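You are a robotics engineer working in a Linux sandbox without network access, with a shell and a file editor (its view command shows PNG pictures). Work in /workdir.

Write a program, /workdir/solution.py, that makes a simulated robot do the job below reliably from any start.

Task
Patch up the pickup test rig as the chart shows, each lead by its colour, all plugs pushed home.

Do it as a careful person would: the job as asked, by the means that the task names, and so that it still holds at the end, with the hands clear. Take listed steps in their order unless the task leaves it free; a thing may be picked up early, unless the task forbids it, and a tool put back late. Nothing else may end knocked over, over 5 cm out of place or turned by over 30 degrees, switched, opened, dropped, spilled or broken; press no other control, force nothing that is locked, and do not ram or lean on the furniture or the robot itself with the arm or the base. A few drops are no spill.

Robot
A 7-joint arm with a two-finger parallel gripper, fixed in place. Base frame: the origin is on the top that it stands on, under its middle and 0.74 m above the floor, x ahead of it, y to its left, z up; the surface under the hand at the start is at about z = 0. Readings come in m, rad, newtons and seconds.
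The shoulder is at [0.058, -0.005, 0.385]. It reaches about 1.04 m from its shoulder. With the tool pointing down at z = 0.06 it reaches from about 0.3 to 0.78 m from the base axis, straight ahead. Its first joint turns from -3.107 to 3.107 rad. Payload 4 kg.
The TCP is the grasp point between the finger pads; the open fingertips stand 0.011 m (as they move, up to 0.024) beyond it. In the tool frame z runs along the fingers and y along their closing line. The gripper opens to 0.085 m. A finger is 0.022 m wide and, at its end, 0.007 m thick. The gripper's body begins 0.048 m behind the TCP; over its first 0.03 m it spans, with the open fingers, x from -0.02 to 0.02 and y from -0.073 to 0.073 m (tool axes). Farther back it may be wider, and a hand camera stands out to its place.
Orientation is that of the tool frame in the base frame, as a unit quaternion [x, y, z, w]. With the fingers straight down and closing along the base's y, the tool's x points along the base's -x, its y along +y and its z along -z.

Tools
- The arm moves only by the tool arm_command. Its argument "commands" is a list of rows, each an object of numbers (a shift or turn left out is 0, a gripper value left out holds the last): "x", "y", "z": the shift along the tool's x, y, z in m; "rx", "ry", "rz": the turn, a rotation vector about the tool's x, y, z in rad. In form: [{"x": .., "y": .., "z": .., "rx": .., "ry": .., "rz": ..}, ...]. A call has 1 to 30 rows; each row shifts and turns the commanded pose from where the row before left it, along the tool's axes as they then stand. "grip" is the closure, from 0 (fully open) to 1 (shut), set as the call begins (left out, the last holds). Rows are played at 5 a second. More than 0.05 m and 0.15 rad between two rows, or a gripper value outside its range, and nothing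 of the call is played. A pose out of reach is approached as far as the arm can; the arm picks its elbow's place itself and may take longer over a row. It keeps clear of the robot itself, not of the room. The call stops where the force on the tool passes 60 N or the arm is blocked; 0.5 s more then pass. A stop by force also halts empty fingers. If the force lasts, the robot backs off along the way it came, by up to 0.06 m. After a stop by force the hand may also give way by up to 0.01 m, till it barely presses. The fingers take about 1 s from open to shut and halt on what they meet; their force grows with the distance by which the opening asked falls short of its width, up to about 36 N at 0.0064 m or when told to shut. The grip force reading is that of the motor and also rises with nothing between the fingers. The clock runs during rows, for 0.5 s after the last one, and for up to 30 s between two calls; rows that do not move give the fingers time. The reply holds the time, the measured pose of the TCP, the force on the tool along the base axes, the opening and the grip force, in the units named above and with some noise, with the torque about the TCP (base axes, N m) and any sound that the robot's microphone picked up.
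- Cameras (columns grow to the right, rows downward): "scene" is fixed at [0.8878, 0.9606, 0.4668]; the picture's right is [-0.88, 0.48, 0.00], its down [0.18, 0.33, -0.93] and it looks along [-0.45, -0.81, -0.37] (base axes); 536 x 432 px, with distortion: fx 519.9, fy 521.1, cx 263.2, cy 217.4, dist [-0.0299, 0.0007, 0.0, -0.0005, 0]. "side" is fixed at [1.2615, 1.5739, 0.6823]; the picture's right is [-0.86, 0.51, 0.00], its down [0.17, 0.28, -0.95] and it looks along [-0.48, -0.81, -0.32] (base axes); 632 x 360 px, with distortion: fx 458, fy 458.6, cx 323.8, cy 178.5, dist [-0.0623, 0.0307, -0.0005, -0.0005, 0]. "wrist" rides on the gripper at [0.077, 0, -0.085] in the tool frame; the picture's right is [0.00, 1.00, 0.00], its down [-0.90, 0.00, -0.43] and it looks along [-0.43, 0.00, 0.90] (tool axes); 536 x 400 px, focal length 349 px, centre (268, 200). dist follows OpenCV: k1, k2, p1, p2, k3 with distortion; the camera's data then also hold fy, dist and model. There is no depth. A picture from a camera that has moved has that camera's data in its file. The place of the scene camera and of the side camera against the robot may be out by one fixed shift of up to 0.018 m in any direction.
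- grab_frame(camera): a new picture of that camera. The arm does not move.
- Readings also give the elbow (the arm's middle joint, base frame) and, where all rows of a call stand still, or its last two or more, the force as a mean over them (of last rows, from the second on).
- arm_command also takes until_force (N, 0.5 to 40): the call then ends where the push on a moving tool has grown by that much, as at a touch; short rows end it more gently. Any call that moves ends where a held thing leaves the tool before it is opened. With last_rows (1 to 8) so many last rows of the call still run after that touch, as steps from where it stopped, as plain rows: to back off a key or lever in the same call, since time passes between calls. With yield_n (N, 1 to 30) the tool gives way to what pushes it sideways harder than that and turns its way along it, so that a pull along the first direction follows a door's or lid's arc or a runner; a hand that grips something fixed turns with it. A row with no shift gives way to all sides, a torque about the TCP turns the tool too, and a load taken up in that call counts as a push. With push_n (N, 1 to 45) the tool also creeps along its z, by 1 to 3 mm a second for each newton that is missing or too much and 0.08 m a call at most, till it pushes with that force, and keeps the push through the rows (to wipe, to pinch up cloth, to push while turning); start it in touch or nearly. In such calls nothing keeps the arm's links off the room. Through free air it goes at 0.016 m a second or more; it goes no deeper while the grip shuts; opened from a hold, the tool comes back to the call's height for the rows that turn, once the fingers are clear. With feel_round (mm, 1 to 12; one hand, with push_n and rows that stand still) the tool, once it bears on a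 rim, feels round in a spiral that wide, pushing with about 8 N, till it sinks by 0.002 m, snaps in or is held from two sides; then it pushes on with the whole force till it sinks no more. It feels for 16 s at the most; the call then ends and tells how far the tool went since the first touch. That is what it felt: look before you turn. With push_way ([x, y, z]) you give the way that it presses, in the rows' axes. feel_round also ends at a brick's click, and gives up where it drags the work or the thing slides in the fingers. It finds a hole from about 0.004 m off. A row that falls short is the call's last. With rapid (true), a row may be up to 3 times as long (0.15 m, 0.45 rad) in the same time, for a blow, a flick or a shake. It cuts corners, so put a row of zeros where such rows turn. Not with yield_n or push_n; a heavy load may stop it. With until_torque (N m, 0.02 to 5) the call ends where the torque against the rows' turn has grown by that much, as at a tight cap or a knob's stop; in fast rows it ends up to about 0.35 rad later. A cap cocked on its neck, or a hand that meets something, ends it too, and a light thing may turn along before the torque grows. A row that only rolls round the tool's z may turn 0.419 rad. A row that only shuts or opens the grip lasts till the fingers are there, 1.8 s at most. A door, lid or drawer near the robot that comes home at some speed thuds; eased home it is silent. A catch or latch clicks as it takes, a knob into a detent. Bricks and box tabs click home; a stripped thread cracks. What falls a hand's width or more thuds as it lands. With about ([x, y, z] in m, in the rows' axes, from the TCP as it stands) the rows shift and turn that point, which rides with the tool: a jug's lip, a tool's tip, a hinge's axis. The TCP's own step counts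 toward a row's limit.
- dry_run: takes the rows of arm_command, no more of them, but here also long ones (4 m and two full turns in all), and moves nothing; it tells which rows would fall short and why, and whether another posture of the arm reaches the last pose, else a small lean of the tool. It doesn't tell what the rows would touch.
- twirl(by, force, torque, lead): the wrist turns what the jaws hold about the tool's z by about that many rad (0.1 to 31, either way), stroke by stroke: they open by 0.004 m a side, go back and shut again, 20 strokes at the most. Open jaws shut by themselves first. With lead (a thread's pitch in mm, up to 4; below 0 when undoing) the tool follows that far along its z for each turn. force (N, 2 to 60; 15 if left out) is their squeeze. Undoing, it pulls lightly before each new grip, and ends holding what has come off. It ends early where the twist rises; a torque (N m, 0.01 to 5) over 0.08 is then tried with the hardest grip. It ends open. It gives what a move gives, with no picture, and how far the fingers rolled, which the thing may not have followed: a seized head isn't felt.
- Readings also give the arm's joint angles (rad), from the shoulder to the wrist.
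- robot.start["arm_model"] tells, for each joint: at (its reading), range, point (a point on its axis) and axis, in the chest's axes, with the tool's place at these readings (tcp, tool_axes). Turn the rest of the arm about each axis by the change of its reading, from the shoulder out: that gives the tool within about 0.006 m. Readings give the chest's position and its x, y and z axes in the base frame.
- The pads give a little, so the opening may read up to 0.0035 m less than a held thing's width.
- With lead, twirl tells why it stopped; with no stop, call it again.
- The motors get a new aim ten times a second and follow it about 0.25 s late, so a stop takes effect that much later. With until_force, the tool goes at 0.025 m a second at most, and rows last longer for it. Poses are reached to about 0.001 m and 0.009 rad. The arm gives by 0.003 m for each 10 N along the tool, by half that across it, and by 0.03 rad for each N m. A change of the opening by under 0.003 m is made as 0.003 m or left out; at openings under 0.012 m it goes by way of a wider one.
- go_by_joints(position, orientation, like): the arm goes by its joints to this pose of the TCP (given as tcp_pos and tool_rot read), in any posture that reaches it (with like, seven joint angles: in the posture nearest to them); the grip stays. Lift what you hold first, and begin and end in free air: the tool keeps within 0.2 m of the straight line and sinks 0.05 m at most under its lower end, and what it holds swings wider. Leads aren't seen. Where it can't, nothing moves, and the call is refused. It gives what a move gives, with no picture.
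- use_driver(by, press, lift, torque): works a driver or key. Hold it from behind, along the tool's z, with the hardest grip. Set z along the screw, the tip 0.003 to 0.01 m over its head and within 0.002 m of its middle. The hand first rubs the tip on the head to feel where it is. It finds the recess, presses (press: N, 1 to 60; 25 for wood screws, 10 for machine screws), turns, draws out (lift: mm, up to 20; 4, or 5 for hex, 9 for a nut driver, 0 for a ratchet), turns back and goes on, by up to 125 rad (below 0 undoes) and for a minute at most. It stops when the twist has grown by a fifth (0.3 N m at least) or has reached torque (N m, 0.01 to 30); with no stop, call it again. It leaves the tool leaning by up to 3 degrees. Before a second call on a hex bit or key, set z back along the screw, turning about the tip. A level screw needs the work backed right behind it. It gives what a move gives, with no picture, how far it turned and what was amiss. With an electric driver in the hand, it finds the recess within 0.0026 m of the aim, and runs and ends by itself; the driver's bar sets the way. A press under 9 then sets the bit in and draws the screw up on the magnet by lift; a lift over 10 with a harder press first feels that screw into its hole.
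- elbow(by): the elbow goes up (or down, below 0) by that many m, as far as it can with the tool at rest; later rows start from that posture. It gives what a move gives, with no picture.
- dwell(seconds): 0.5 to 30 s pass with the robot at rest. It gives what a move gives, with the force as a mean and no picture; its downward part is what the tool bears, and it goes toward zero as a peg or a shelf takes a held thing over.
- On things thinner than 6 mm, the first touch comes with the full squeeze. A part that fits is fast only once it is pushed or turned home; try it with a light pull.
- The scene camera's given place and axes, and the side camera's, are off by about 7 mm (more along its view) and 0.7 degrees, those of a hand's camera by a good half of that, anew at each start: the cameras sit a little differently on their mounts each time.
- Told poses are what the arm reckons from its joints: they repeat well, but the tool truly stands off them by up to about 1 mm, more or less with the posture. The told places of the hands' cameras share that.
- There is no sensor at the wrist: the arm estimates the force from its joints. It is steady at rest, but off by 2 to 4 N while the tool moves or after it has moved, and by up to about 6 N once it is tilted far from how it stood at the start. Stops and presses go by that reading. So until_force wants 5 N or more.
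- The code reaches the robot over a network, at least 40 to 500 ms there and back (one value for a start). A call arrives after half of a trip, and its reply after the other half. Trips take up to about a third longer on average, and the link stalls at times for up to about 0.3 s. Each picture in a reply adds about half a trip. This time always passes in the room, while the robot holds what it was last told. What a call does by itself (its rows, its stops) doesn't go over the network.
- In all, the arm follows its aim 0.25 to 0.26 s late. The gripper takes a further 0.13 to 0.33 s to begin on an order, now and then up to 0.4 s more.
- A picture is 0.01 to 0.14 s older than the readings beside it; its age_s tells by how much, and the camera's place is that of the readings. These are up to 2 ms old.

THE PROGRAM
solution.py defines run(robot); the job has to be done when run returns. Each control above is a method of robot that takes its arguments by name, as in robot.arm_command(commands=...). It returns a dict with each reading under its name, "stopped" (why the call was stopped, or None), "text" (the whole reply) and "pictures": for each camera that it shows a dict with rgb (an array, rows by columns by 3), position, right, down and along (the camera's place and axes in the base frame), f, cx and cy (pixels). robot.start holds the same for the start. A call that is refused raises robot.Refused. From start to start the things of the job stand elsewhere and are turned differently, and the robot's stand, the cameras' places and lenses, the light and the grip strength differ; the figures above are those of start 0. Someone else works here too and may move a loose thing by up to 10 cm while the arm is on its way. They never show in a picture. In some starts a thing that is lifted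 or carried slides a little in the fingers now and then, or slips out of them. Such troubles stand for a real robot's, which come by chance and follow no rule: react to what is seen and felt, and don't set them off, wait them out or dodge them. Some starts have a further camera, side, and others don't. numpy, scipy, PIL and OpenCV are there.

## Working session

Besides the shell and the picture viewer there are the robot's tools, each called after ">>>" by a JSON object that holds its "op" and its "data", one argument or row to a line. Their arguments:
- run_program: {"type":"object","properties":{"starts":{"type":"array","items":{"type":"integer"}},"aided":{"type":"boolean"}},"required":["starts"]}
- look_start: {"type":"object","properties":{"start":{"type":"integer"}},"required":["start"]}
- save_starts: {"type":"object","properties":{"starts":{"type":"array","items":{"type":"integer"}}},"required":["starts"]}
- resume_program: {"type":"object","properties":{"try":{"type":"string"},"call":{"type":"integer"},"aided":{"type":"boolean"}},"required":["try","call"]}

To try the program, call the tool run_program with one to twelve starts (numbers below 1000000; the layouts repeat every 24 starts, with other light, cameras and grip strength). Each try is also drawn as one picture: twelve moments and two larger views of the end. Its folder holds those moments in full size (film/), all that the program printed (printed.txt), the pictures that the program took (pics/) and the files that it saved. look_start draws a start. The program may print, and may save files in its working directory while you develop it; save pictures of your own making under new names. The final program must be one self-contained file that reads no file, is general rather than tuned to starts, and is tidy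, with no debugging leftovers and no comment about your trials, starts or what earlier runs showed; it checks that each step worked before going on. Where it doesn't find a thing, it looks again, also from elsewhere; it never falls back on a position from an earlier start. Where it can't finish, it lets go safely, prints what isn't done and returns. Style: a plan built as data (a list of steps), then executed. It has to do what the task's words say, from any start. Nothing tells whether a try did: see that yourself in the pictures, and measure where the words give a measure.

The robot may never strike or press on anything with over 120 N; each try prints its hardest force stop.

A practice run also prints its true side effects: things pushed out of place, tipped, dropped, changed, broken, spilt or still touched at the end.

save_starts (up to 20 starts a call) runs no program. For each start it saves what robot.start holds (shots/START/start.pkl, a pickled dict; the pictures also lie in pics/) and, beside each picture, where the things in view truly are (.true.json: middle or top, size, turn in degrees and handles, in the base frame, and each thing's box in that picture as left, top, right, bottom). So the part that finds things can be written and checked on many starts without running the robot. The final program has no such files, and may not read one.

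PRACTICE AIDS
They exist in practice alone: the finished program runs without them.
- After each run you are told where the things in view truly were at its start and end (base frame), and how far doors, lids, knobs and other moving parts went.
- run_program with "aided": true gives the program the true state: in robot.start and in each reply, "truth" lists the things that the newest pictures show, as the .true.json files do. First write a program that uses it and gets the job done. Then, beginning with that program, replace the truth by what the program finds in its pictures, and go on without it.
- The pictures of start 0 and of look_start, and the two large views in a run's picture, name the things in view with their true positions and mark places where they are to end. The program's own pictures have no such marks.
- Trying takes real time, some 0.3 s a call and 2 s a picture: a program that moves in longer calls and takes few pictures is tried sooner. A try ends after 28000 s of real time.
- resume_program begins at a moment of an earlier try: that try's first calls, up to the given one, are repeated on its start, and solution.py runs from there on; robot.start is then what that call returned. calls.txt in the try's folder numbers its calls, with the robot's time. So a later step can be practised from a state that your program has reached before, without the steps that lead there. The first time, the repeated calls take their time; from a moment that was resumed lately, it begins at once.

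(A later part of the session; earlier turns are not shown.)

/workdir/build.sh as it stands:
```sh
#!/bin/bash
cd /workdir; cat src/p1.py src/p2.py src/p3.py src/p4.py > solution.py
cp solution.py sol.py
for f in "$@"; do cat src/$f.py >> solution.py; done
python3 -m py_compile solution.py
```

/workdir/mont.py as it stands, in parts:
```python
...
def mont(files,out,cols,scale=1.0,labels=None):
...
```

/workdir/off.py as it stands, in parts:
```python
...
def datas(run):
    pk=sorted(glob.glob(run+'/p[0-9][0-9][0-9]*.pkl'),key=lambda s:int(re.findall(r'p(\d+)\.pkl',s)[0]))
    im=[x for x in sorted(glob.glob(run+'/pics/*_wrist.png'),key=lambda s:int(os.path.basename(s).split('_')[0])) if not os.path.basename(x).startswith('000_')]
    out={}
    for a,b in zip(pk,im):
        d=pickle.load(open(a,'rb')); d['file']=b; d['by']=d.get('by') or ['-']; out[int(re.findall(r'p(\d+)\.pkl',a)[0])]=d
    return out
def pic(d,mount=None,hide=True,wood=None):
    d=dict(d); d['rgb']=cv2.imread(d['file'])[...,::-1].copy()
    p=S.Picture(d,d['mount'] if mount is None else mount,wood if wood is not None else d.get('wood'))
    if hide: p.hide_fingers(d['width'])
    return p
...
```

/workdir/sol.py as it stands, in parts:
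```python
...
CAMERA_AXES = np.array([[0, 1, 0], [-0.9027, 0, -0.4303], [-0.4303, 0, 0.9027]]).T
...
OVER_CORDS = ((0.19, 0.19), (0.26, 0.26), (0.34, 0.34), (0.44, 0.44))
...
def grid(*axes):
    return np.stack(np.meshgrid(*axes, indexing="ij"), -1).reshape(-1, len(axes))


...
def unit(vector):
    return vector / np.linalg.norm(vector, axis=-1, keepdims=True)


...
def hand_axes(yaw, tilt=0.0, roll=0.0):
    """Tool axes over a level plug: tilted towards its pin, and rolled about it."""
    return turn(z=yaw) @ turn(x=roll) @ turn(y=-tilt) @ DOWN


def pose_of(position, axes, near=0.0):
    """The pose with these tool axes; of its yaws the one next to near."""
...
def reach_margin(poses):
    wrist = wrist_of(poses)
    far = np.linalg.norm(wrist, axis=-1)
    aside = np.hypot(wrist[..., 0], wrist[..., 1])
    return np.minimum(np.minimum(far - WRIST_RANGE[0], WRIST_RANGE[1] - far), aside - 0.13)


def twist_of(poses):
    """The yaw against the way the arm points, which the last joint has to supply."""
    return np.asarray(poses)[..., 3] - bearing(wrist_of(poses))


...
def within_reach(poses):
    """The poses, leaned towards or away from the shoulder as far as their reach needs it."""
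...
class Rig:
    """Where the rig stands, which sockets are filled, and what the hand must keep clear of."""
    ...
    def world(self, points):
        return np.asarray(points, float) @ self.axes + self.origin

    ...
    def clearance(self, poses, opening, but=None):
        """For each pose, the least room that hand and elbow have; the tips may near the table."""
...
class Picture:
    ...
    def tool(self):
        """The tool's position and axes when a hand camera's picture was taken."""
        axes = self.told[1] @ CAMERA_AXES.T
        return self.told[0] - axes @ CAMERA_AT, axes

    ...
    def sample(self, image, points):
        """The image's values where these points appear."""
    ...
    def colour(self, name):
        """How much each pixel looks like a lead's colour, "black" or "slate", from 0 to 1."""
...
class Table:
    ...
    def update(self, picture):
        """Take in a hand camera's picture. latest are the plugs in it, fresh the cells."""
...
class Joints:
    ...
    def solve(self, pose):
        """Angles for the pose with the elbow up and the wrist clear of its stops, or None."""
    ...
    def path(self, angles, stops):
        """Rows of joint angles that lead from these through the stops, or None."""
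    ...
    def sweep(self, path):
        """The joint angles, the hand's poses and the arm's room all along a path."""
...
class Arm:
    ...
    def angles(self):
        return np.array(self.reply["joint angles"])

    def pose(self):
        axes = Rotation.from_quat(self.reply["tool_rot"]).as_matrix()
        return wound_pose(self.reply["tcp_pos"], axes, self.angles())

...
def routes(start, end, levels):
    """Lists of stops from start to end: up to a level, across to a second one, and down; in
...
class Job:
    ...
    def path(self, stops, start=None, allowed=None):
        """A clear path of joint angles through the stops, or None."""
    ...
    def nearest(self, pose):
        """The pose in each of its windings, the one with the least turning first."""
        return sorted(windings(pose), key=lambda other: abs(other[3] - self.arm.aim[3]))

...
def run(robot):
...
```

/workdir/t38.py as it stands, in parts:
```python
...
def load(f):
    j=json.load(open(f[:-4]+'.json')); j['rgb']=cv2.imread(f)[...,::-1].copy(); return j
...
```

>>> {"op": "resume_program", "data": {
  "try": "030_start311",
  "call": 61
}}

```text
start 311: the program ran to its end; ended at 142 s after 1 calls; force stops 0; side effects: none; picture: runs/032_start311/film.png
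truly, at the start (base frame, m): white patch lead middle [0.313, -0.048, 0.002]; white plug middle [0.272, -0.093, 0.006], turned 114.0 degrees; white plug middle [0.283, -0.131, 0.006], turned -87.0 degrees; red patch lead middle [0.0, -0.357, 0.003]; red plug middle [0.047, -0.273, 0.006], turned -120.0 degrees; yellow patch lead middle [0.381, 0.069, 0.003]; yellow plug middle [0.331, -0.015, 0.006], turned 165.0 degrees; yellow plug middle [0.369, -0.028, 0.006], turned -113.0 degrees; blue patch lead middle [-0.025, -0.416, 0.004]; blue plug middle [0.045, -0.349, 0.006], turned -53.0 degrees; blue plug middle [0.067, -0.382, 0.005], turned -59.0 degrees; green patch lead middle [0.531, 0.046, 0.003]; green plug middle [0.456, -0.014, 0.006], turned 164.0 degrees; green plug middle [0.487, -0.04, 0.006], turned -166.0 degrees; purple patch lead middle [-0.05, -0.52, 0.003]; purple plug middle [0.0, -0.438, 0.006], turned -58.0 degrees
truly, at the end (base frame, m): white patch lead middle [0.267, -0.073, 0.012]; white plug middle [0.366, -0.107, 0.042], turned -121.0 degrees; white plug middle [0.28, 0.023, 0.006], turned -73.0 degrees; red patch lead middle [0.0, -0.357, 0.003]; red plug middle [0.047, -0.273, 0.006], turned -120.0 degrees; yellow patch lead middle [0.381, 0.069, 0.003]; yellow plug middle [0.331, -0.015, 0.006], turned 166.0 degrees; yellow plug middle [0.369, -0.028, 0.006], turned -113.0 degrees; blue patch lead middle [-0.025, -0.416, 0.004]; blue plug middle [0.045, -0.349, 0.006], turned -53.0 degrees; blue plug middle [0.067, -0.382, 0.005], turned -59.0 degrees; green patch lead middle [0.531, 0.046, 0.003]; green plug middle [0.456, -0.014, 0.006], turned 164.0 degrees; green plug middle [0.487, -0.04, 0.006], turned -166.0 degrees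; purple patch lead middle [-0.05, -0.52, 0.003]; purple plug middle [0.0, -0.438, 0.006], turned -58.0 degrees
{'stopped': None, 't': 141.5, 'tcp_pos': [0.3576, -0.0981, 0.1206], 'tool_rot': [0.379, 0.925, -0.009, 0.025], 'contact_force': [-0.8, 0.5, 0.0], 'torque': [-0.21, -0.1, -0.01], 'gripper_width': 0.0196, 'grasp_force': 0.1, 'joint angles': [0.099, 0.627, 0.539, 2.358, 2.107, -0.333, 0.567], 'elbow': [0.309, 0.0188, 0.724], 'chest position': [-0.0001, -0.0002, 0.3847], 'chest axes': [[1.0, 0.0, 0.0], [0.0, 1.0, 0.0], [0.0, 0.0, 1.0]], 'taken': ''}
{'stopped': None, 't': 142.3, 'tcp_pos': [0.3579, -0.0982, 0.1208], 'tool_rot': [0.379, 0.925, -0.009, 0.025], 'contact_force': [-0.5, 0.7, -0.1], 'mean force': [-0.57, 0.63, -0.14], 'torque': [-0.24, -0.12, -0.02], 'gripper_width': 0.0196, 'grasp_force': 0.1, 'joint angles': [0.101, 0.627, 0.541, 2.358, 2.108, -0.335, 0.565], 'elbow': [0.309, 0.0188, 0.724], "joints allow a turn about the tool's z of": [4.014, -3.316], 'chest position': [-0.0001, -0.0002, 0.3847], 'chest axes': [[1.0, 0.0, 0.0], [0.0, 1.0, 0.0], [0.0, 0.0, 1.0]]}
```

```bash
cd /workdir && ./build.sh && cmp solution.py solution_029.py && echo restored
cat > stuck.py <<'EOF'
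import pickle, numpy as np, sol
from sol import *
np.set_printoptions(precision=3, suppress=True, linewidth=200)
st = pickle.load(open('shots/23/start.pkl','rb'))
class R:
    start = st
    class Refused(Exception): pass
job = Job(R()); arm = job.arm
job.rig = Rig(0.2349,-0.2568,5.4983); job.rig.filled = {0:'white'}
arm.joints.wall_distance = job.rig.wall_distance
arm.reply = {'tcp_pos': [0.3576, -0.0981, 0.1206], 'tool_rot': [0.379, 0.925, -0.009, 0.025], 'gripper_width': 0.0196, 'joint angles': [0.099, 0.627, 0.539, 2.358, 2.107, -0.333, 0.567]}
arm.opening = 0.02; arm.aim = arm.pose()
print('aim', arm.aim, 'twist', twist_of(arm.aim), 'reach', reach_margin(arm.aim), 'clear', job.rig.clearance(arm.aim, 0.02))
print('nominal', arm.joints.solve(arm.aim))
goal = job.nearest(within_reach(pose_of(job.rig.world([0,0.05,0.3]), hand_axes(job.rig.yaw))))[0]
for stops in routes(arm.aim, goal, OVER_CORDS):
    p = arm.joints.path(arm.angles(), stops)
    if p is None: print(len(stops), 'no IK', [arm.joints.solve(s) is not None for s in stops]); continue
    a, poses, room = arm.joints.sweep(p)
    c = job.rig.clearance(poses, 0.02)
    print(len(stops), 'z', stops[0][2].round(2), 'clear %.3f at %d/%d (start %.3f)' % (c.min(), c.argmin(), len(c), c[0]), 'room', room.min(0), 'zmin %.3f' % poses[:,2].min(), p[1], job.path(stops) is not None)
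EOF
python3 stuck.py; sed -n 46,61p runs/030_start311/calls.txt; ls runs/030_start311/pics | wc -l
```

```text
restored
aim [ 0.358 -0.098  0.121 -0.778 -0.036 -0.039] twist -0.4815802528505886 reach 0.04371052246161744 clear [0.017]
nominal [-0.306  0.581 -0.008  2.344  0.157  0.171  2.51 ]
2 z 0.19 clear 0.001 at 3/43 (start 0.017) room [0.184 0.392] zmin 0.121 [-0.388  0.374 -0.111  2.284  0.149  0.442  2.517] False
3 z 0.19 clear 0.001 at 3/43 (start 0.017) room [0.141 0.392] zmin 0.121 [-0.388  0.374 -0.111  2.284  0.149  0.442  2.517] False
4 z 0.19 clear 0.001 at 3/48 (start 0.017) room [0.117 0.392] zmin 0.121 [-0.388  0.374 -0.111  2.284  0.149  0.442  2.517] False
4 z 0.19 clear 0.001 at 3/54 (start 0.017) room [0.144 0.392] zmin 0.121 [-0.388  0.374 -0.111  2.284  0.149  0.442  2.517] False
2 z 0.26 clear 0.002 at 2/43 (start 0.017) room [0.141 0.396] zmin 0.121 [-0.516  0.21  -0.252  2.18   0.116  0.714  2.549] False
3 z 0.26 clear 0.002 at 2/42 (start 0.017) room [0.109 0.396] zmin 0.121 [-0.516  0.21  -0.252  2.18   0.116  0.714  2.549] False
5 z 0.19 clear 0.001 at 3/52 (start 0.017) room [0.096 0.392] zmin 0.121 [-0.388  0.374 -0.111  2.284  0.149  0.443  2.517] False
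4 z 0.26 clear 0.002 at 2/49 (start 0.017) room [0.141 0.396] zmin 0.121 [-0.516  0.21  -0.252  2.18   0.116  0.714  2.549] False
3 z 0.34 clear 0.002 at 10/54 (start 0.017) room [0.046 0.397] zmin 0.121 [-0.499  0.068 -0.211  2.023  0.044  1.005  2.63 ] False
5 z 0.23 clear 0.004 at 3/66 (start 0.017) room [0.046 0.395] zmin 0.121 [-0.46   0.274 -0.193  2.229  0.134  0.6    2.53 ] False
7 z 0.19 clear 0.002 at 3/77 (start 0.017) room [0.046 0.392] zmin 0.121 [-0.394  0.365 -0.118  2.28   0.148  0.456  2.517] False
4 z 0.26 clear 0.002 at 2/53 (start 0.017) room [0.102 0.396] zmin 0.121 [-0.516  0.21  -0.252  2.18   0.116  0.714  2.549] False
3 z 0.44 clear -0.036 at 8/54 (start 0.017) room [0.011 0.397] zmin 0.121 [-0.196 -0.029  0.101  1.779  0.026  1.343  2.655] False
5 z 0.28 clear 0.001 at 2/79 (start 0.017) room [-0.023  0.396] zmin 0.121 [-0.546  0.17  -0.281  2.143  0.1    0.79   2.566] False
9 z 0.2 clear 0.002 at 3/149 (start 0.017) room [-0.02   0.393] zmin 0.121 [-0.405  0.347 -0.131  2.271  0.146  0.483  2.519] False
4 z 0.26 clear 0.002 at 2/59 (start 0.017) room [0.066 0.396] zmin 0.121 [-0.516  0.21  -0.252  2.18   0.116  0.714  2.549] False
46 109.8 s go_by_joints
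47 114.8 s go_by_joints
48 116.2 s go_by_joints
49 117.7 s go_by_joints
50 119.3 s go_by_joints
51 121.1 s go_by_joints
52 126.7 s go_by_joints
53 128.5 s arm_command
54 128.6 s grab_frame
55 129.7 s arm_command
56 133.6 s arm_command
57 137.5 s arm_command
58 138.3 s arm_command
59 139.6 s arm_command
60 141.4 s arm_command
61 141.5 s grab_frame
38
```

View /workdir/runs/030_start300/film.png

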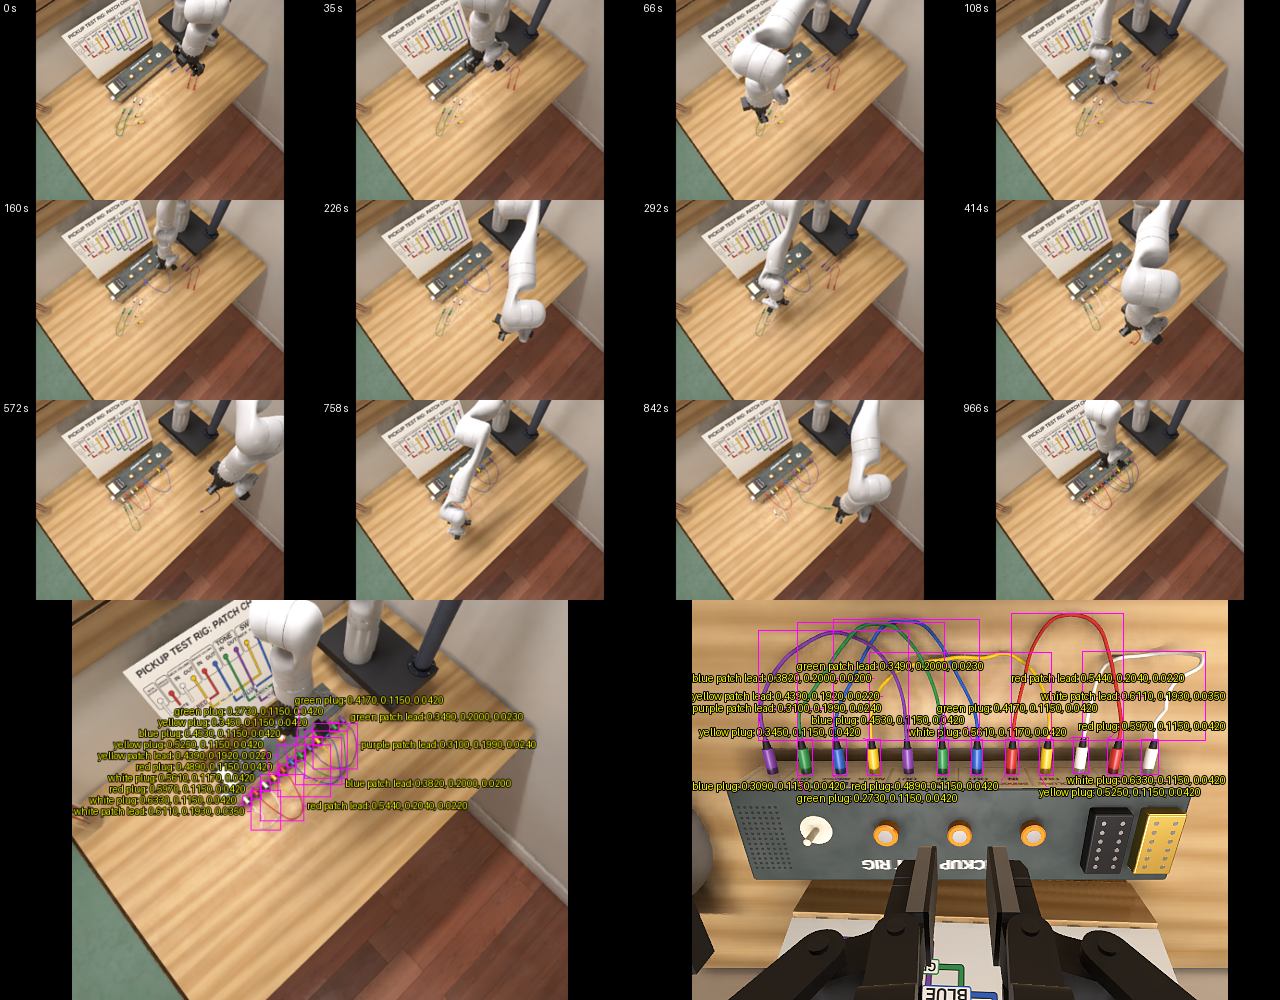

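```bash
cd /workdir && python3 - <<'EOF'
import glob, json, os, numpy as np
import sol
fs = sorted(glob.glob('runs/030_start300/pics/*_wrist.json'), key=lambda s:int(os.path.basename(s).split('_')[0]))
print(json.load(open(fs[5])).keys())
calls=[l.split() for l in open('runs/030_start300/calls.txt')]
g=[c for c in calls if c[3]=='grab_frame']
print(len(fs), len(g))
g=[g[0]]+g[-(len(fs)-2):]
for f,c in zip(fs[1:],g):
    d=json.load(open(f)); A=np.array([d['right'],d['down'],d['along']]).T
    ax=A@sol.CAMERA_AXES.T; p=np.array(d['position'])-ax@sol.CAMERA_AT
    print(os.path.basename(f)[:3], c[0], c[1], p.round(3), end=' | ')
EOF
cat mont.py; cat v1.py
```

```text
dict_keys(['position', 'right', 'down', 'along', 'f', 'cx', 'cy', 'age_s'])
91 92
001 1 0.1 [0.351 0.296 0.359] | 007 6 11.1 [0.431 0.084 0.41 ] | 010 8 16.0 [0.436 0.159 0.2  ] | 014 11 23.3 [0.557 0.158 0.11 ] | 019 15 30.1 [0.316 0.164 0.11 ] | 023 18 35.4 [0.437 0.234 0.41 ] | 025 20 40.1 [0.437 0.17  0.465] | 028 22 43.8 [0.189 0.469 0.385] | 032 25 54.2 [0.676 0.18  0.406] | 035 27 58.2 [0.684 0.303 0.406] | 037 29 61.0 [0.676 0.265 0.406] | 038 30 61.9 [0.676 0.265 0.406] | 044 34 73.4 [0.261 0.177 0.085] | 051 39 83.7 [0.262 0.179 0.086] | 062 48 103.1 [0.454 0.143 0.062] | 071 55 116.0 [0.453 0.121 0.121] | 075 58 121.9 [0.359 0.473 0.275] | 080 62 132.2 [0.344 0.388 0.084] | 086 67 141.5 [0.344 0.387 0.085] | 092 72 155.2 [0.31  0.143 0.06 ] | 100 79 167.2 [0.309 0.122 0.12 ] | 107 84 179.5 [0.644 0.288 0.084] | 113 89 189.4 [0.642 0.283 0.084] | 123 98 207.7 [0.525 0.142 0.061] | 131 105 221.3 [0.525 0.123 0.12 ] | 135 108 226.4 [0.518 0.473 0.275] | 140 112 240.1 [0.494 0.42  0.084] | 145 117 249.4 [0.492 0.421 0.084] | 151 122 264.5 [0.345 0.143 0.061] | 159 129 276.7 [0.346 0.123 0.121] | 164 134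 287.8 [0.563 0.191 0.084] | 170 139 299.5 [0.565 0.19  0.084] | 180 148 315.3 [0.633 0.143 0.061] | 188 155 329.4 [0.633 0.121 0.122] | 191 158 334.0 [0.456 0.476 0.297] | 196 162 348.7 [0.571 0.408 0.084] | 201 167 358.1 [0.57  0.41  0.084] | 207 172 372.7 [0.561 0.142 0.061] | 214 179 386.4 [0.561 0.12  0.122] | 220 184 395.5 [0.243 0.346 0.084] | 225 189 404.7 [0.245 0.347 0.084] | 235 198 423.6 [0.597 0.142 0.061] | 243 205 437.5 [0.597 0.12  0.122] | 246 208 441.8 [0.57  0.339 0.256] | 250 212 453.6 [0.573 0.411 0.084] | 256 217 462.7 [0.57  0.411 0.084] | 261 222 477.1 [0.489 0.143 0.06 ] | 269 229 490.0 [0.489 0.122 0.121] | 274 234 503.4 [0.207 0.193 0.085] | 293 251 542.4 [0.247 0.301 0.085] | 298 256 554.8 [0.23  0.311 0.084] | 303 261 564.1 [0.233 0.311 0.084] | 313 270 581.5 [0.381 0.144 0.061] | 320 277 594.2 [0.382 0.127 0.12 ] | 323 280 599.5 [0.418 0.474 0.275] | 328 284 614.1 [0.366 0.411 0.084] | 333 289 623.6 [0.362 0.411 0.084] | 338 294 638.8 [0.241 0.146 0.061] | 346 301 650.7 [0.253 0.129 0.12 ] | 351 306 659.8 [0.68  0.167 0.084] | 355 310 665.6 [0.659 0.166 0.085] | 359 314 670.0 [0.626 0.172 0.084] | 364 319 679.8 [0.627 0.175 0.083] | 381 335 710.2 [0.559 0.312 0.275] | 386 339 719.6 [0.656 0.302 0.083] | 390 343 726.1 [0.633 0.278 0.084] | 394 347 733.9 [0.61  0.255 0.085] | 403 356 750.2 [0.644 0.289 0.084] | 421 373 785.2 [0.498 0.384 0.084] | 426 378 797.3 [0.424 0.333 0.084] | 432 383 806.5 [0.424 0.33  0.084] | 441 392 822.5 [0.417 0.143 0.061] | 448 399 835.1 [0.417 0.123 0.12 ] | 451 402 840.1 [0.419 0.474 0.275] | 456 406 852.0 [0.377 0.411 0.084] | 461 411 861.1 [0.374 0.411 0.084] | 466 416 874.3 [0.275 0.144 0.061] | 473 423 886.4 [0.281 0.124 0.121] | 478 427 892.2 [0.58  0.123 0.16 ] | 480 429 893.4 [0.58  0.113 0.129] | 484 433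 898.1 [0.437 0.124 0.16 ] | 488 437 902.5 [0.293 0.125 0.16 ] | 491 440 908.5 [0.46  0.473 0.275] | 497 446 921.7 [0.628 0.216 0.084] | 502 451 931.1 [0.629 0.217 0.085] | 508 456 937.5 [0.633 0.141 0.061] | 515 463 951.5 [0.633 0.12  0.122] | 517 465 953.0 [0.581 0.123 0.16 ] | 521 469 957.4 [0.436 0.124 0.16 ] | 525 473 961.8 [0.292 0.125 0.16 ] | import sys, cv2, numpy as np
def mont(files,out,cols,scale=1.0,labels=None):
    ims=[]
    for i,f in enumerate(files):
        im=cv2.imread(f) if isinstance(f,str) else f.copy()
        if scale!=1: im=cv2.resize(im,None,fx=scale,fy=scale,interpolation=cv2.INTER_CUBIC if scale>1 else cv2.INTER_AREA)
        cv2.putText(im,str(labels[i] if labels else i),(5,20),0,0.6,(0,255,255),2)
        ims.append(im)
    h=max(i.shape[0] for i in ims); w=max(i.shape[1] for i in ims)
    rows=(len(ims)+cols-1)//cols
    M=np.zeros((rows*h,cols*w,3),np.uint8)
    for k,i in enumerate(ims):
        r,c=divmod(k,cols); M[r*h:r*h+i.shape[0],c*w:c*w+i.shape[1]]=i
    cv2.imwrite(out,M)
from off import *
import sys
# v1.py tag:key[,key..] ... -> montage; 'b' prefix = last picture before that call
ims=[];lb=[]
scale=float(os.environ.get('SC',0.7)); cols=int(os.environ.get('C',4)); box=eval(os.environ.get('BOX','(0,400,0,536)'))
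for a in sys.argv[1:]:
    tag,keys=a.split(':'); D=datas(rundir(tag if '_' in tag else '*_start'+tag))
    for k in keys.split(','):
        k=max(x for x in D if x<=int(k[1:])) if k[0]=='b' else min(x for x in D if x>=int(k))
        ims.append(cv2.imread(D[k]['file'])[box[0]:box[1],box[2]:box[3]]); lb.append(f'{tag[-3:]}:{k}{D[k]["by"][0][:2]}')
mont(ims,'tmp/m.png',cols,scale,lb)
```

```bash
cd /workdir && python3 - <<'EOF'
from mont import mont
ks=[214,351,355,359,364,381,386,394,403,478,480,517]
mont([f'runs/030_start300/pics/{k:03d}_wrist.png' for k in ks],'tmp/m.png',4,0.72,ks)
EOF
sed -n 314,336p runs/030_start300/calls.txt | tr '\n' ';'; echo; sed -n 347,374p runs/030_start300/calls.txt | tr '\n' ';'
```

```text
314 670.0 s grab_frame;315 672.8 s arm_command;316 676.4 s arm_command;317 677.8 s arm_command;318 679.6 s arm_command;319 679.8 s grab_frame;320 682.0 s go_by_joints;321 683.9 s go_by_joints;322 686.1 s go_by_joints;323 687.9 s go_by_joints;324 689.9 s go_by_joints;325 690.8 s arm_command;326 692.8 s arm_command;327 694.5 s arm_command;328 696.8 s go_by_joints;329 698.4 s go_by_joints;330 699.3 s arm_command;331 701.1 s arm_command;332 704.9 s go_by_joints;333 706.9 s go_by_joints;334 710.0 s go_by_joints;335 710.2 s grab_frame;336 713.1 s arm_command;
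347 733.9 s grab_frame;348 737.6 s arm_command;349 739.5 s arm_command;350 741.3 s arm_command;351 742.1 s arm_command;352 743.9 s arm_command;353 747.5 s go_by_joints;354 749.1 s go_by_joints;355 750.0 s go_by_joints;356 750.2 s grab_frame;357 754.9 s arm_command;358 758.2 s arm_command;359 759.8 s arm_command;360 761.8 s arm_command;361 764.7 s go_by_joints;362 769.5 s go_by_joints;363 771.0 s go_by_joints;364 772.3 s go_by_joints;365 773.6 s go_by_joints;366 774.9 s go_by_joints;367 776.2 s go_by_joints;368 777.8 s arm_command;369 781.3 s arm_command;370 782.1 s arm_command;371 783.3 s arm_command;372 785.1 s arm_command;373 785.2 s grab_frame;374 787.1 s arm_command;# Notes (dev)
```

View /workdir/tmp/m.png

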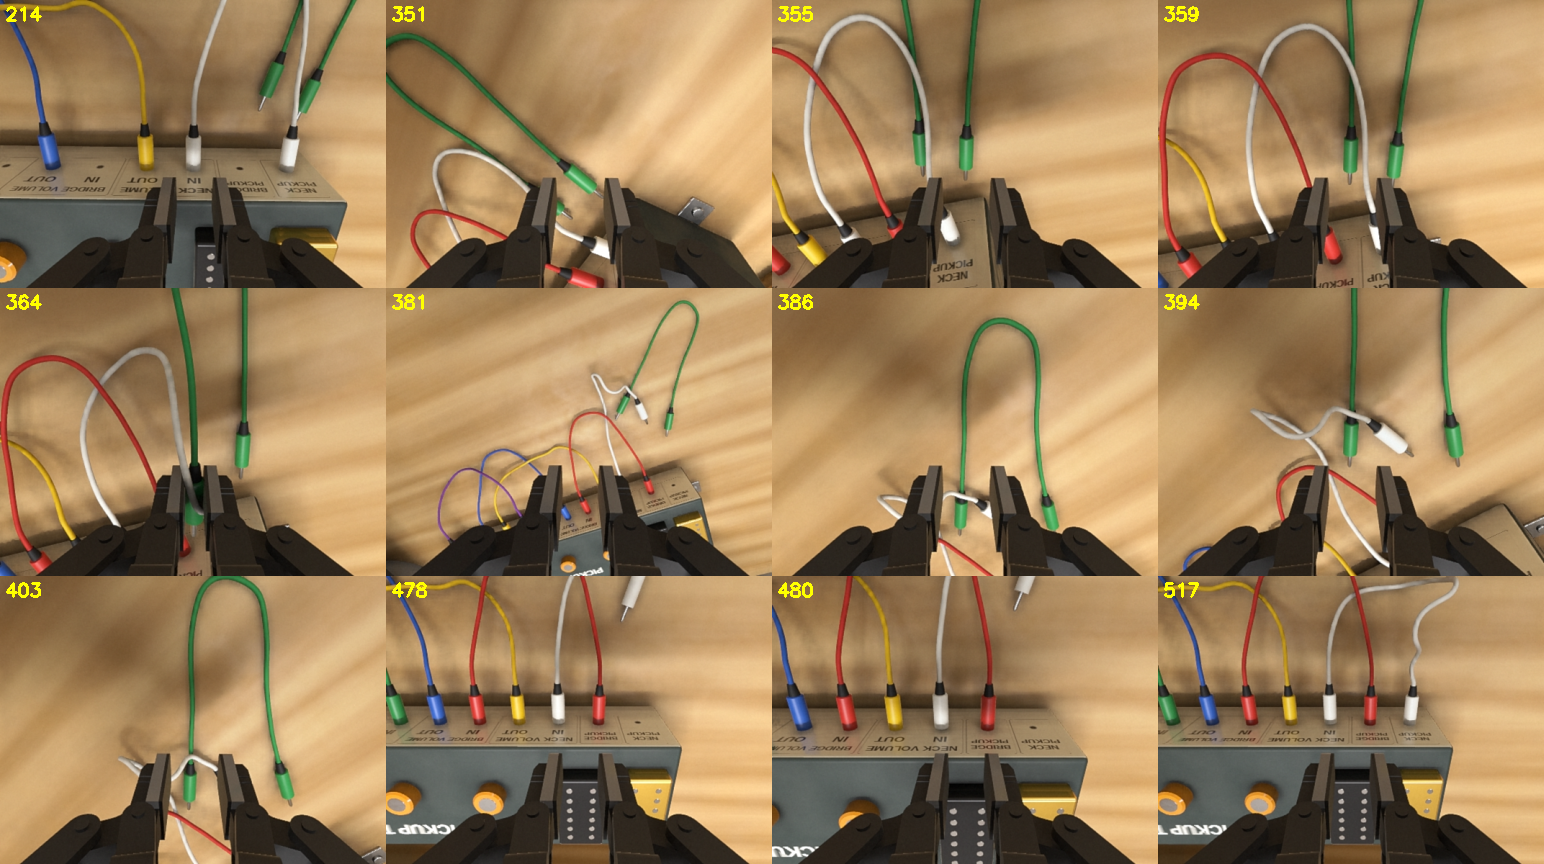

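```bash
cd /workdir && cat off.py && grep -h "= seat_in" runs/028_start245/log.txt | tail -14; grep -h "= seat_in" runs/025_start158/log.txt | tail -14
```

```text
import glob,pickle,cv2,numpy as np,os,re
np.set_printoptions(precision=4,suppress=True,linewidth=200)
import sol as S
from mont import mont
def rundir(tag): return sorted(glob.glob(f'/workdir/runs/{tag}'))[-1]
def datas(run):
    pk=sorted(glob.glob(run+'/p[0-9][0-9][0-9]*.pkl'),key=lambda s:int(re.findall(r'p(\d+)\.pkl',s)[0]))
    im=[x for x in sorted(glob.glob(run+'/pics/*_wrist.png'),key=lambda s:int(os.path.basename(s).split('_')[0])) if not os.path.basename(x).startswith('000_')]
    out={}
    for a,b in zip(pk,im):
        d=pickle.load(open(a,'rb')); d['file']=b; d['by']=d.get('by') or ['-']; out[int(re.findall(r'p(\d+)\.pkl',a)[0])]=d
    return out
def pic(d,mount=None,hide=True,wood=None):
    d=dict(d); d['rgb']=cv2.imread(d['file'])[...,::-1].copy()
    p=S.Picture(d,d['mount'] if mount is None else mount,wood if wood is not None else d.get('wood'))
    if hide: p.hide_fingers(d['width'])
    return p
def rig_of(d):
    r=S.Rig(*d['rig'][:3]); r.filled=d['rig'][3]; return r
BGR={'white':(255,255,255),'red':(0,0,255),'yellow':(0,255,255),'blue':(255,120,0),'green':(0,255,0),'purple':(255,0,200)}
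def draw(p,plugs,scale=1):
    im=cv2.resize(p.rgb[...,::-1],None,fx=scale,fy=scale,interpolation=cv2.INTER_CUBIC)
    for g in plugs:
        side=np.cross(g.way,S.UP); side/=np.linalg.norm(side)
        q=np.array([g.tip,g.tip-0.014*g.way+0.009*side,g.tip-0.05*g.way+0.009*side,g.tip-0.05*g.way-0.009*side,g.tip-0.014*g.way-0.009*side])
        px=((p.project(q)+0.5)*scale-0.5)
        cv2.polylines(im,[(px*16).astype(np.int32)],True,BGR[g.colour],1,cv2.LINE_AA,4)

    return im
def tablemap(t):
    pal=np.array([(40,40,40),(120,160,190),(0,0,0)]+[BGR[c] for c in S.HUES],np.uint8)
    im=pal[t.cells].transpose(1,0,2).copy()
    for g in t.plugs:
        f=lambda x:tuple(((t.rig.local(x)[:2]-t.corner)/t.CELL).astype(int))
        cv2.arrowedLine(im,f(g.tip-0.05*g.way),f(g.tip+0.01*g.way),(0,0,128),1,tipLength=0.2)
    return im
def crops(run,keys=None,out='tmp/m.png',box=(195,345,228,308),scale=2,cols=10,by=('take','insert')):
    D=datas(rundir(run)); ims=[];lb=[]
    for k,d in D.items():
        if (keys is None and d['by'] and d['by'][0] in by) or (keys is not None and k in keys):
            ims.append(cv2.imread(d['file'])[box[0]:box[1],box[2]:box[3]]); lb.append(f"{k}{d['by'][0][0]}")
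    mont(ims,out,cols,scale,lb); return lb
class Fake:
    class Refused(Exception): pass
    def __init__(s,start): s.start=start; s.J=S.Joints(start); s.calls=[]
    def reply(s,q,w=0.026):
        (p,),(ax,),_=s.J.forward(np.array([q],float))
        return {'joint angles':list(q),'tcp_pos':p.tolist(),'tool_rot':S.Rotation.from_matrix(ax).as_quat().tolist(),'gripper_width':w,'stopped':None}
    def go_by_joints(s,position,like,orientation): s.calls.append(like); s.last=s.reply(like); return s.last
    def arm_command(s,**k): return s.last
def job_at(tag,call,first=0):
    run=rundir(tag); D=datas(run); f=Fake(pickle.load(open('/workdir/shots/1/start.pkl','rb'))); j=S.Job(f)
    ks=[k for k in D if k<=call]; last=D[ks[-1]]; j.rig=rig_of(last); j.mount=last['mount']; j.table=S.Table(j.rig); j.arm.joints.wall_distance=j.rig.wall_distance
    j.wiring={'white':[0,2],'red':[1,4],'yellow':[3,8],'blue':[5,9],'green':[6,10],'purple':[7,11]}
    for k in ks:
        d=D[k]
        if k>=first and d['by'][0] in('scan','close_in','put_down','measure_rig'):
            j.rig.filled=d['rig'][3]; j.table.update(pic(d,mount=j.mount))
        if d['by'][0]=='take': j.table.forget(d['held'][0])
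    j.rig.filled=dict(last['rig'][3])
    for l in open(run+'/log.txt'):
        m=re.search(r'#(\d+) t=.*w=(\S+) q=(\[.*?\])',l)
        if m and int(m.group(1))<=call: q=eval(m.group(3)); w=float(m.group(2))
    f.last=j.arm.reply=f.reply(q,w); j.arm.aim=j.arm.pose(); j.arm.opening=w
    return j
def gfmt(j,x): return "G(%s at %s yaw %.2f tilt %.2f lean %s op %.3f hold %.2f cost %.2f)" % (x.plug.colour, j.rig.local(x.plug.middle).round(3), S.wrap(S.bearing(x.plug.way) - j.rig.yaw), np.arctan2(x.way[2], abs(x.way[0])), np.round(x.pose[4:], 2), x.opening, x.hold, x.cost) + ("" if x.direct else " INDIRECT") + (" CORD" if x.plug.radius < 0.004 else "") if x else 'None'
  = seat_in (_, 7) 0.0000
  = seat_in (_, 11) 0.0007
  = seat_in (_, 0) -0.0011
  = seat_in (_, 1) -0.0005
  = seat_in (_, 2) -0.0011
  = seat_in (_, 3) 0.0001
  = seat_in (_, 4) 0.0003
  = seat_in (_, 5) 0.0002
  = seat_in (_, 6) 0.0002
  = seat_in (_, 7) 0.0001
  = seat_in (_, 8) 0.0023
  = seat_in (_, 9) 0.0010
  = seat_in (_, 10) 0.0010
  = seat_in (_, 11) 0.0009
  = seat_in (_, 11) -0.0001
  = seat_in (_, 7) 0.0004
  = seat_in (_, 0) -0.0001
  = seat_in (_, 1) 0.0019
  = seat_in (_, 2) -0.0001
  = seat_in (_, 3) 0.0004
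  = seat_in (_, 4) 0.0006
  = seat_in (_, 5) 0.0006
  = seat_in (_, 6) 0.0003
  = seat_in (_, 7) 0.0003
  = seat_in (_, 8) -0.0002
  = seat_in (_, 9) -0.0002
  = seat_in (_, 10) -0.0002
  = seat_in (_, 11) -0.0002
```

```bash
cd /workdir && python3 - <<'EOF'
import glob,re,numpy as np
rows=[]
for f in sorted(glob.glob('runs/02[2-8]_*/log.txt')):
    t=open(f).read()
    if '> inspect' not in t: continue
    t=t[t.rindex('> inspect'):]
    v={}
    for m in re.finditer(r'= seat_in \(_, (\d+)\) (\S+)',t):
        if m[2] not in('None','inf'): v.setdefault(int(m[1]),float(m[2]))
    if len(v)==12: rows.append((f[5:17],[v[k]*1e3 for k in range(12)]))
A=np.array([r[1] for r in rows]); np.set_printoptions(precision=2,suppress=True,linewidth=200)
print(A.shape,'mean',A.mean(0),'\nsd',A.std(0),'\nmax',A.max(0),'\nmin',A.min(0))
B=A-np.repeat(np.median(A.reshape(-1,3,4),2),4,1)
print('rel group: sd',B.std(0),'\nmax',B.max(0))
for (n,_),a,b in zip(rows,A,B):
    if b.max()>0.8 or a.max()>1.3: print(n,a)
EOF
```

```text
(58, 12) mean [-0.24  0.26 -0.25  0.4   0.28  0.21  0.13  0.19  0.42  0.28  0.13  0.16] 
sd [0.6  0.58 0.59 0.59 0.27 0.28 0.26 0.27 0.63 0.91 0.54 0.55] 
max [1.1 1.9 1.2 2.1 0.9 0.8 0.7 0.9 2.3 5.7 1.6 1.6] 
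min [-1.6 -1.  -1.6 -1.  -0.3 -0.4 -0.5 -0.4 -1.4 -1.4 -1.5 -1.4]
rel group: sd [0.14 0.22 0.11 0.18 0.16 0.08 0.1  0.17 0.22 0.73 0.1  0.25] 
max [ 0.05  1.75 -0.05  0.9   0.65  0.3   0.15  0.85  1.3   5.55  0.1   1.6 ]
022_start133 [ 1.1  1.4  1.2  2.1  0.2  0.3  0.4  0.2 -1.4 -1.4 -1.5 -1.4]
022_start140 [-0.4 -0.2 -0.3  0.3  0.5  0.4  0.4  0.5  1.4  0.8  0.5  0.8]
025_start154 [ 1.1  1.3  0.9  1.6  0.4  0.4  0.5  0.3 -0.2 -0.2 -0.2 -0.1]
025_start156 [-0.9 -0.3 -0.9 -0.1  0.  -0.1 -0.1  0.8  0.1 -0.2 -0.1  1.6]
025_start158 [-0.1  1.9 -0.1  0.4  0.6  0.6  0.3  0.3 -0.2 -0.2 -0.2 -0.2]
026_start158 [ 0.5  0.6  0.2  1.4  0.  -0.1 -0.2  0.2 -0.4 -0.4 -0.3 -0.4]
026_start187 [0.3 0.8 0.4 0.8 0.9 0.6 0.7 0.6 0.3 5.7 0.  0. ]
027_start223 [-1.  -0.5 -1.  -0.5  0.5  0.5  0.3  0.3  1.6  1.3  1.3  1.2]
027_start235 [ 0.8  1.2  0.8  1.5  0.4  0.4  0.4  0.5 -0.6 -0.8 -0.8 -1. ]
028_start241 [-1.6 -1.  -1.6 -1.   0.2  0.2  0.   0.   1.5  1.3  1.1  1. ]
028_start245 [-1.1 -0.5 -1.1  0.1  0.3  0.2  0.2  0.1  2.3  1.   1.   0.9]
028_start246 [-0.7 -0.3 -0.9  0.   0.3  0.4  0.4  0.4  1.7  1.6  1.6  1.6]
```

```bash
cd /workdir && cat > caught.py <<'EOF'
from off import *
import json, sys
from multiprocessing import Pool
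def shares(p,colour,tip,way):
    pos,ax=p.tool(); tip,way=pos+ax@tip,ax@way
    side=S.unit(np.cross(p.position-tip,way)); up=np.cross(way,side)
    up*=np.sign(up@(p.position-tip))
    b=S.grid(-np.linspace(S.PIN+0.002,S.BODY_END-0.003,12),np.linspace(-0.0035,0.0035,8))
    pts=tip+b[:,:1]*way+b[:,1:]*side+np.sqrt(S.BODY_RADIUS**2-b[:,1:]**2)*up
    return {c:float((p.sample(p.colour(c),pts)>0.4).mean()) for c in S.HUES}
def one(run):
    out=[]
    for k,d in datas(run).items():
        if d['by'][0]=='take' and d['held']:
            p=pic(d,hide=False); s=shares(p,*d['held']); c=d['held'][0]
            out.append((run[-12:],k,c,s[c],max((v,n) for n,v in s.items() if n!=c),d['file']))
    return out
if __name__=='__main__':
    runs=sorted(glob.glob('/workdir/runs/02[25678]_start*'))
    R=sum(Pool(4).map(one,runs),[])
    f='runs/030_start300/pics/364_wrist.png'; d=json.load(open(f[:-3]+'json')); d.update(file=f,mount=np.zeros(6),width=0.011)
    d0=json.load(open('runs/030_start300/pics/023_wrist.json')); d0.update(file='runs/030_start300/pics/023_wrist.png',mount=np.zeros(6),width=0.085)
    p=pic(d,hide=False,wood=pic(d0).wood); print('300',shares(p,'green',np.array([-0.031,0,0.0185]),np.array([-1.,0,0])))
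    pickle.dump(R,open('tmp/caught.pkl','wb'))
    for c in S.HUES:
        own=np.array([r[3] for r in R if r[2]==c]); oth=np.array([r[4][0] for r in R if r[2]==c])
        print(c,len(own),'own',np.percentile(own,[0,2,10,50]).round(2),'other',np.percentile(oth,[50,90,98,100]).round(2))
EOF
nproc; time python3 caught.py
```

```text
2
300 {'white': 0.0625, 'red': 0.0, 'yellow': 0.0, 'blue': 0.0, 'green': 0.3645833333333333, 'purple': 0.0}
white 124 own [0.11 0.15 0.28 0.49] other [0.   0.   0.01 0.02]
red 123 own [0.56 0.66 0.78 0.94] other [0.   0.   0.02 0.07]
yellow 122 own [0.42 0.48 0.71 0.97] other [0.   0.   0.   0.02]
blue 126 own [0.85 0.9  0.97 1.  ] other [0.   0.01 0.03 0.05]
green 120 own [0.51 0.82 0.88 1.  ] other [0.   0.   0.01 0.3 ]
purple 123 own [0.84 0.88 0.92 1.  ] other [0.   0.   0.03 0.12]
real	0m12.661s
user	0m22.894s
sys	0m1.588s
```

```bash
cd /workdir && python3 - <<'EOF'
from off import *
R=pickle.load(open('tmp/caught.pkl','rb'))
sel=sorted(R,key=lambda r:-r[4][0])[:10]+sorted([r for r in R if r[2]!='white'],key=lambda r:r[3])[:13]
ims=[cv2.imread('runs/030_start300/pics/364_wrist.png')[200:360,218:318]]+[cv2.imread(r[5])[200:360,218:318] for r in sel]
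lb=['300']+['%s %.2f %.2f'%(r[0][-3:],r[3],r[4][0]) for r in sel]
mont(ims,'tmp/m.png',8,1.9,lb)
print([(r[0],r[1]) for r in sel[:5]])
EOF
```

```text
[('028_start245', 359), ('022_start135', 272), ('022_start135', 244), ('022_start135', 122), ('025_start154', 168)]
```

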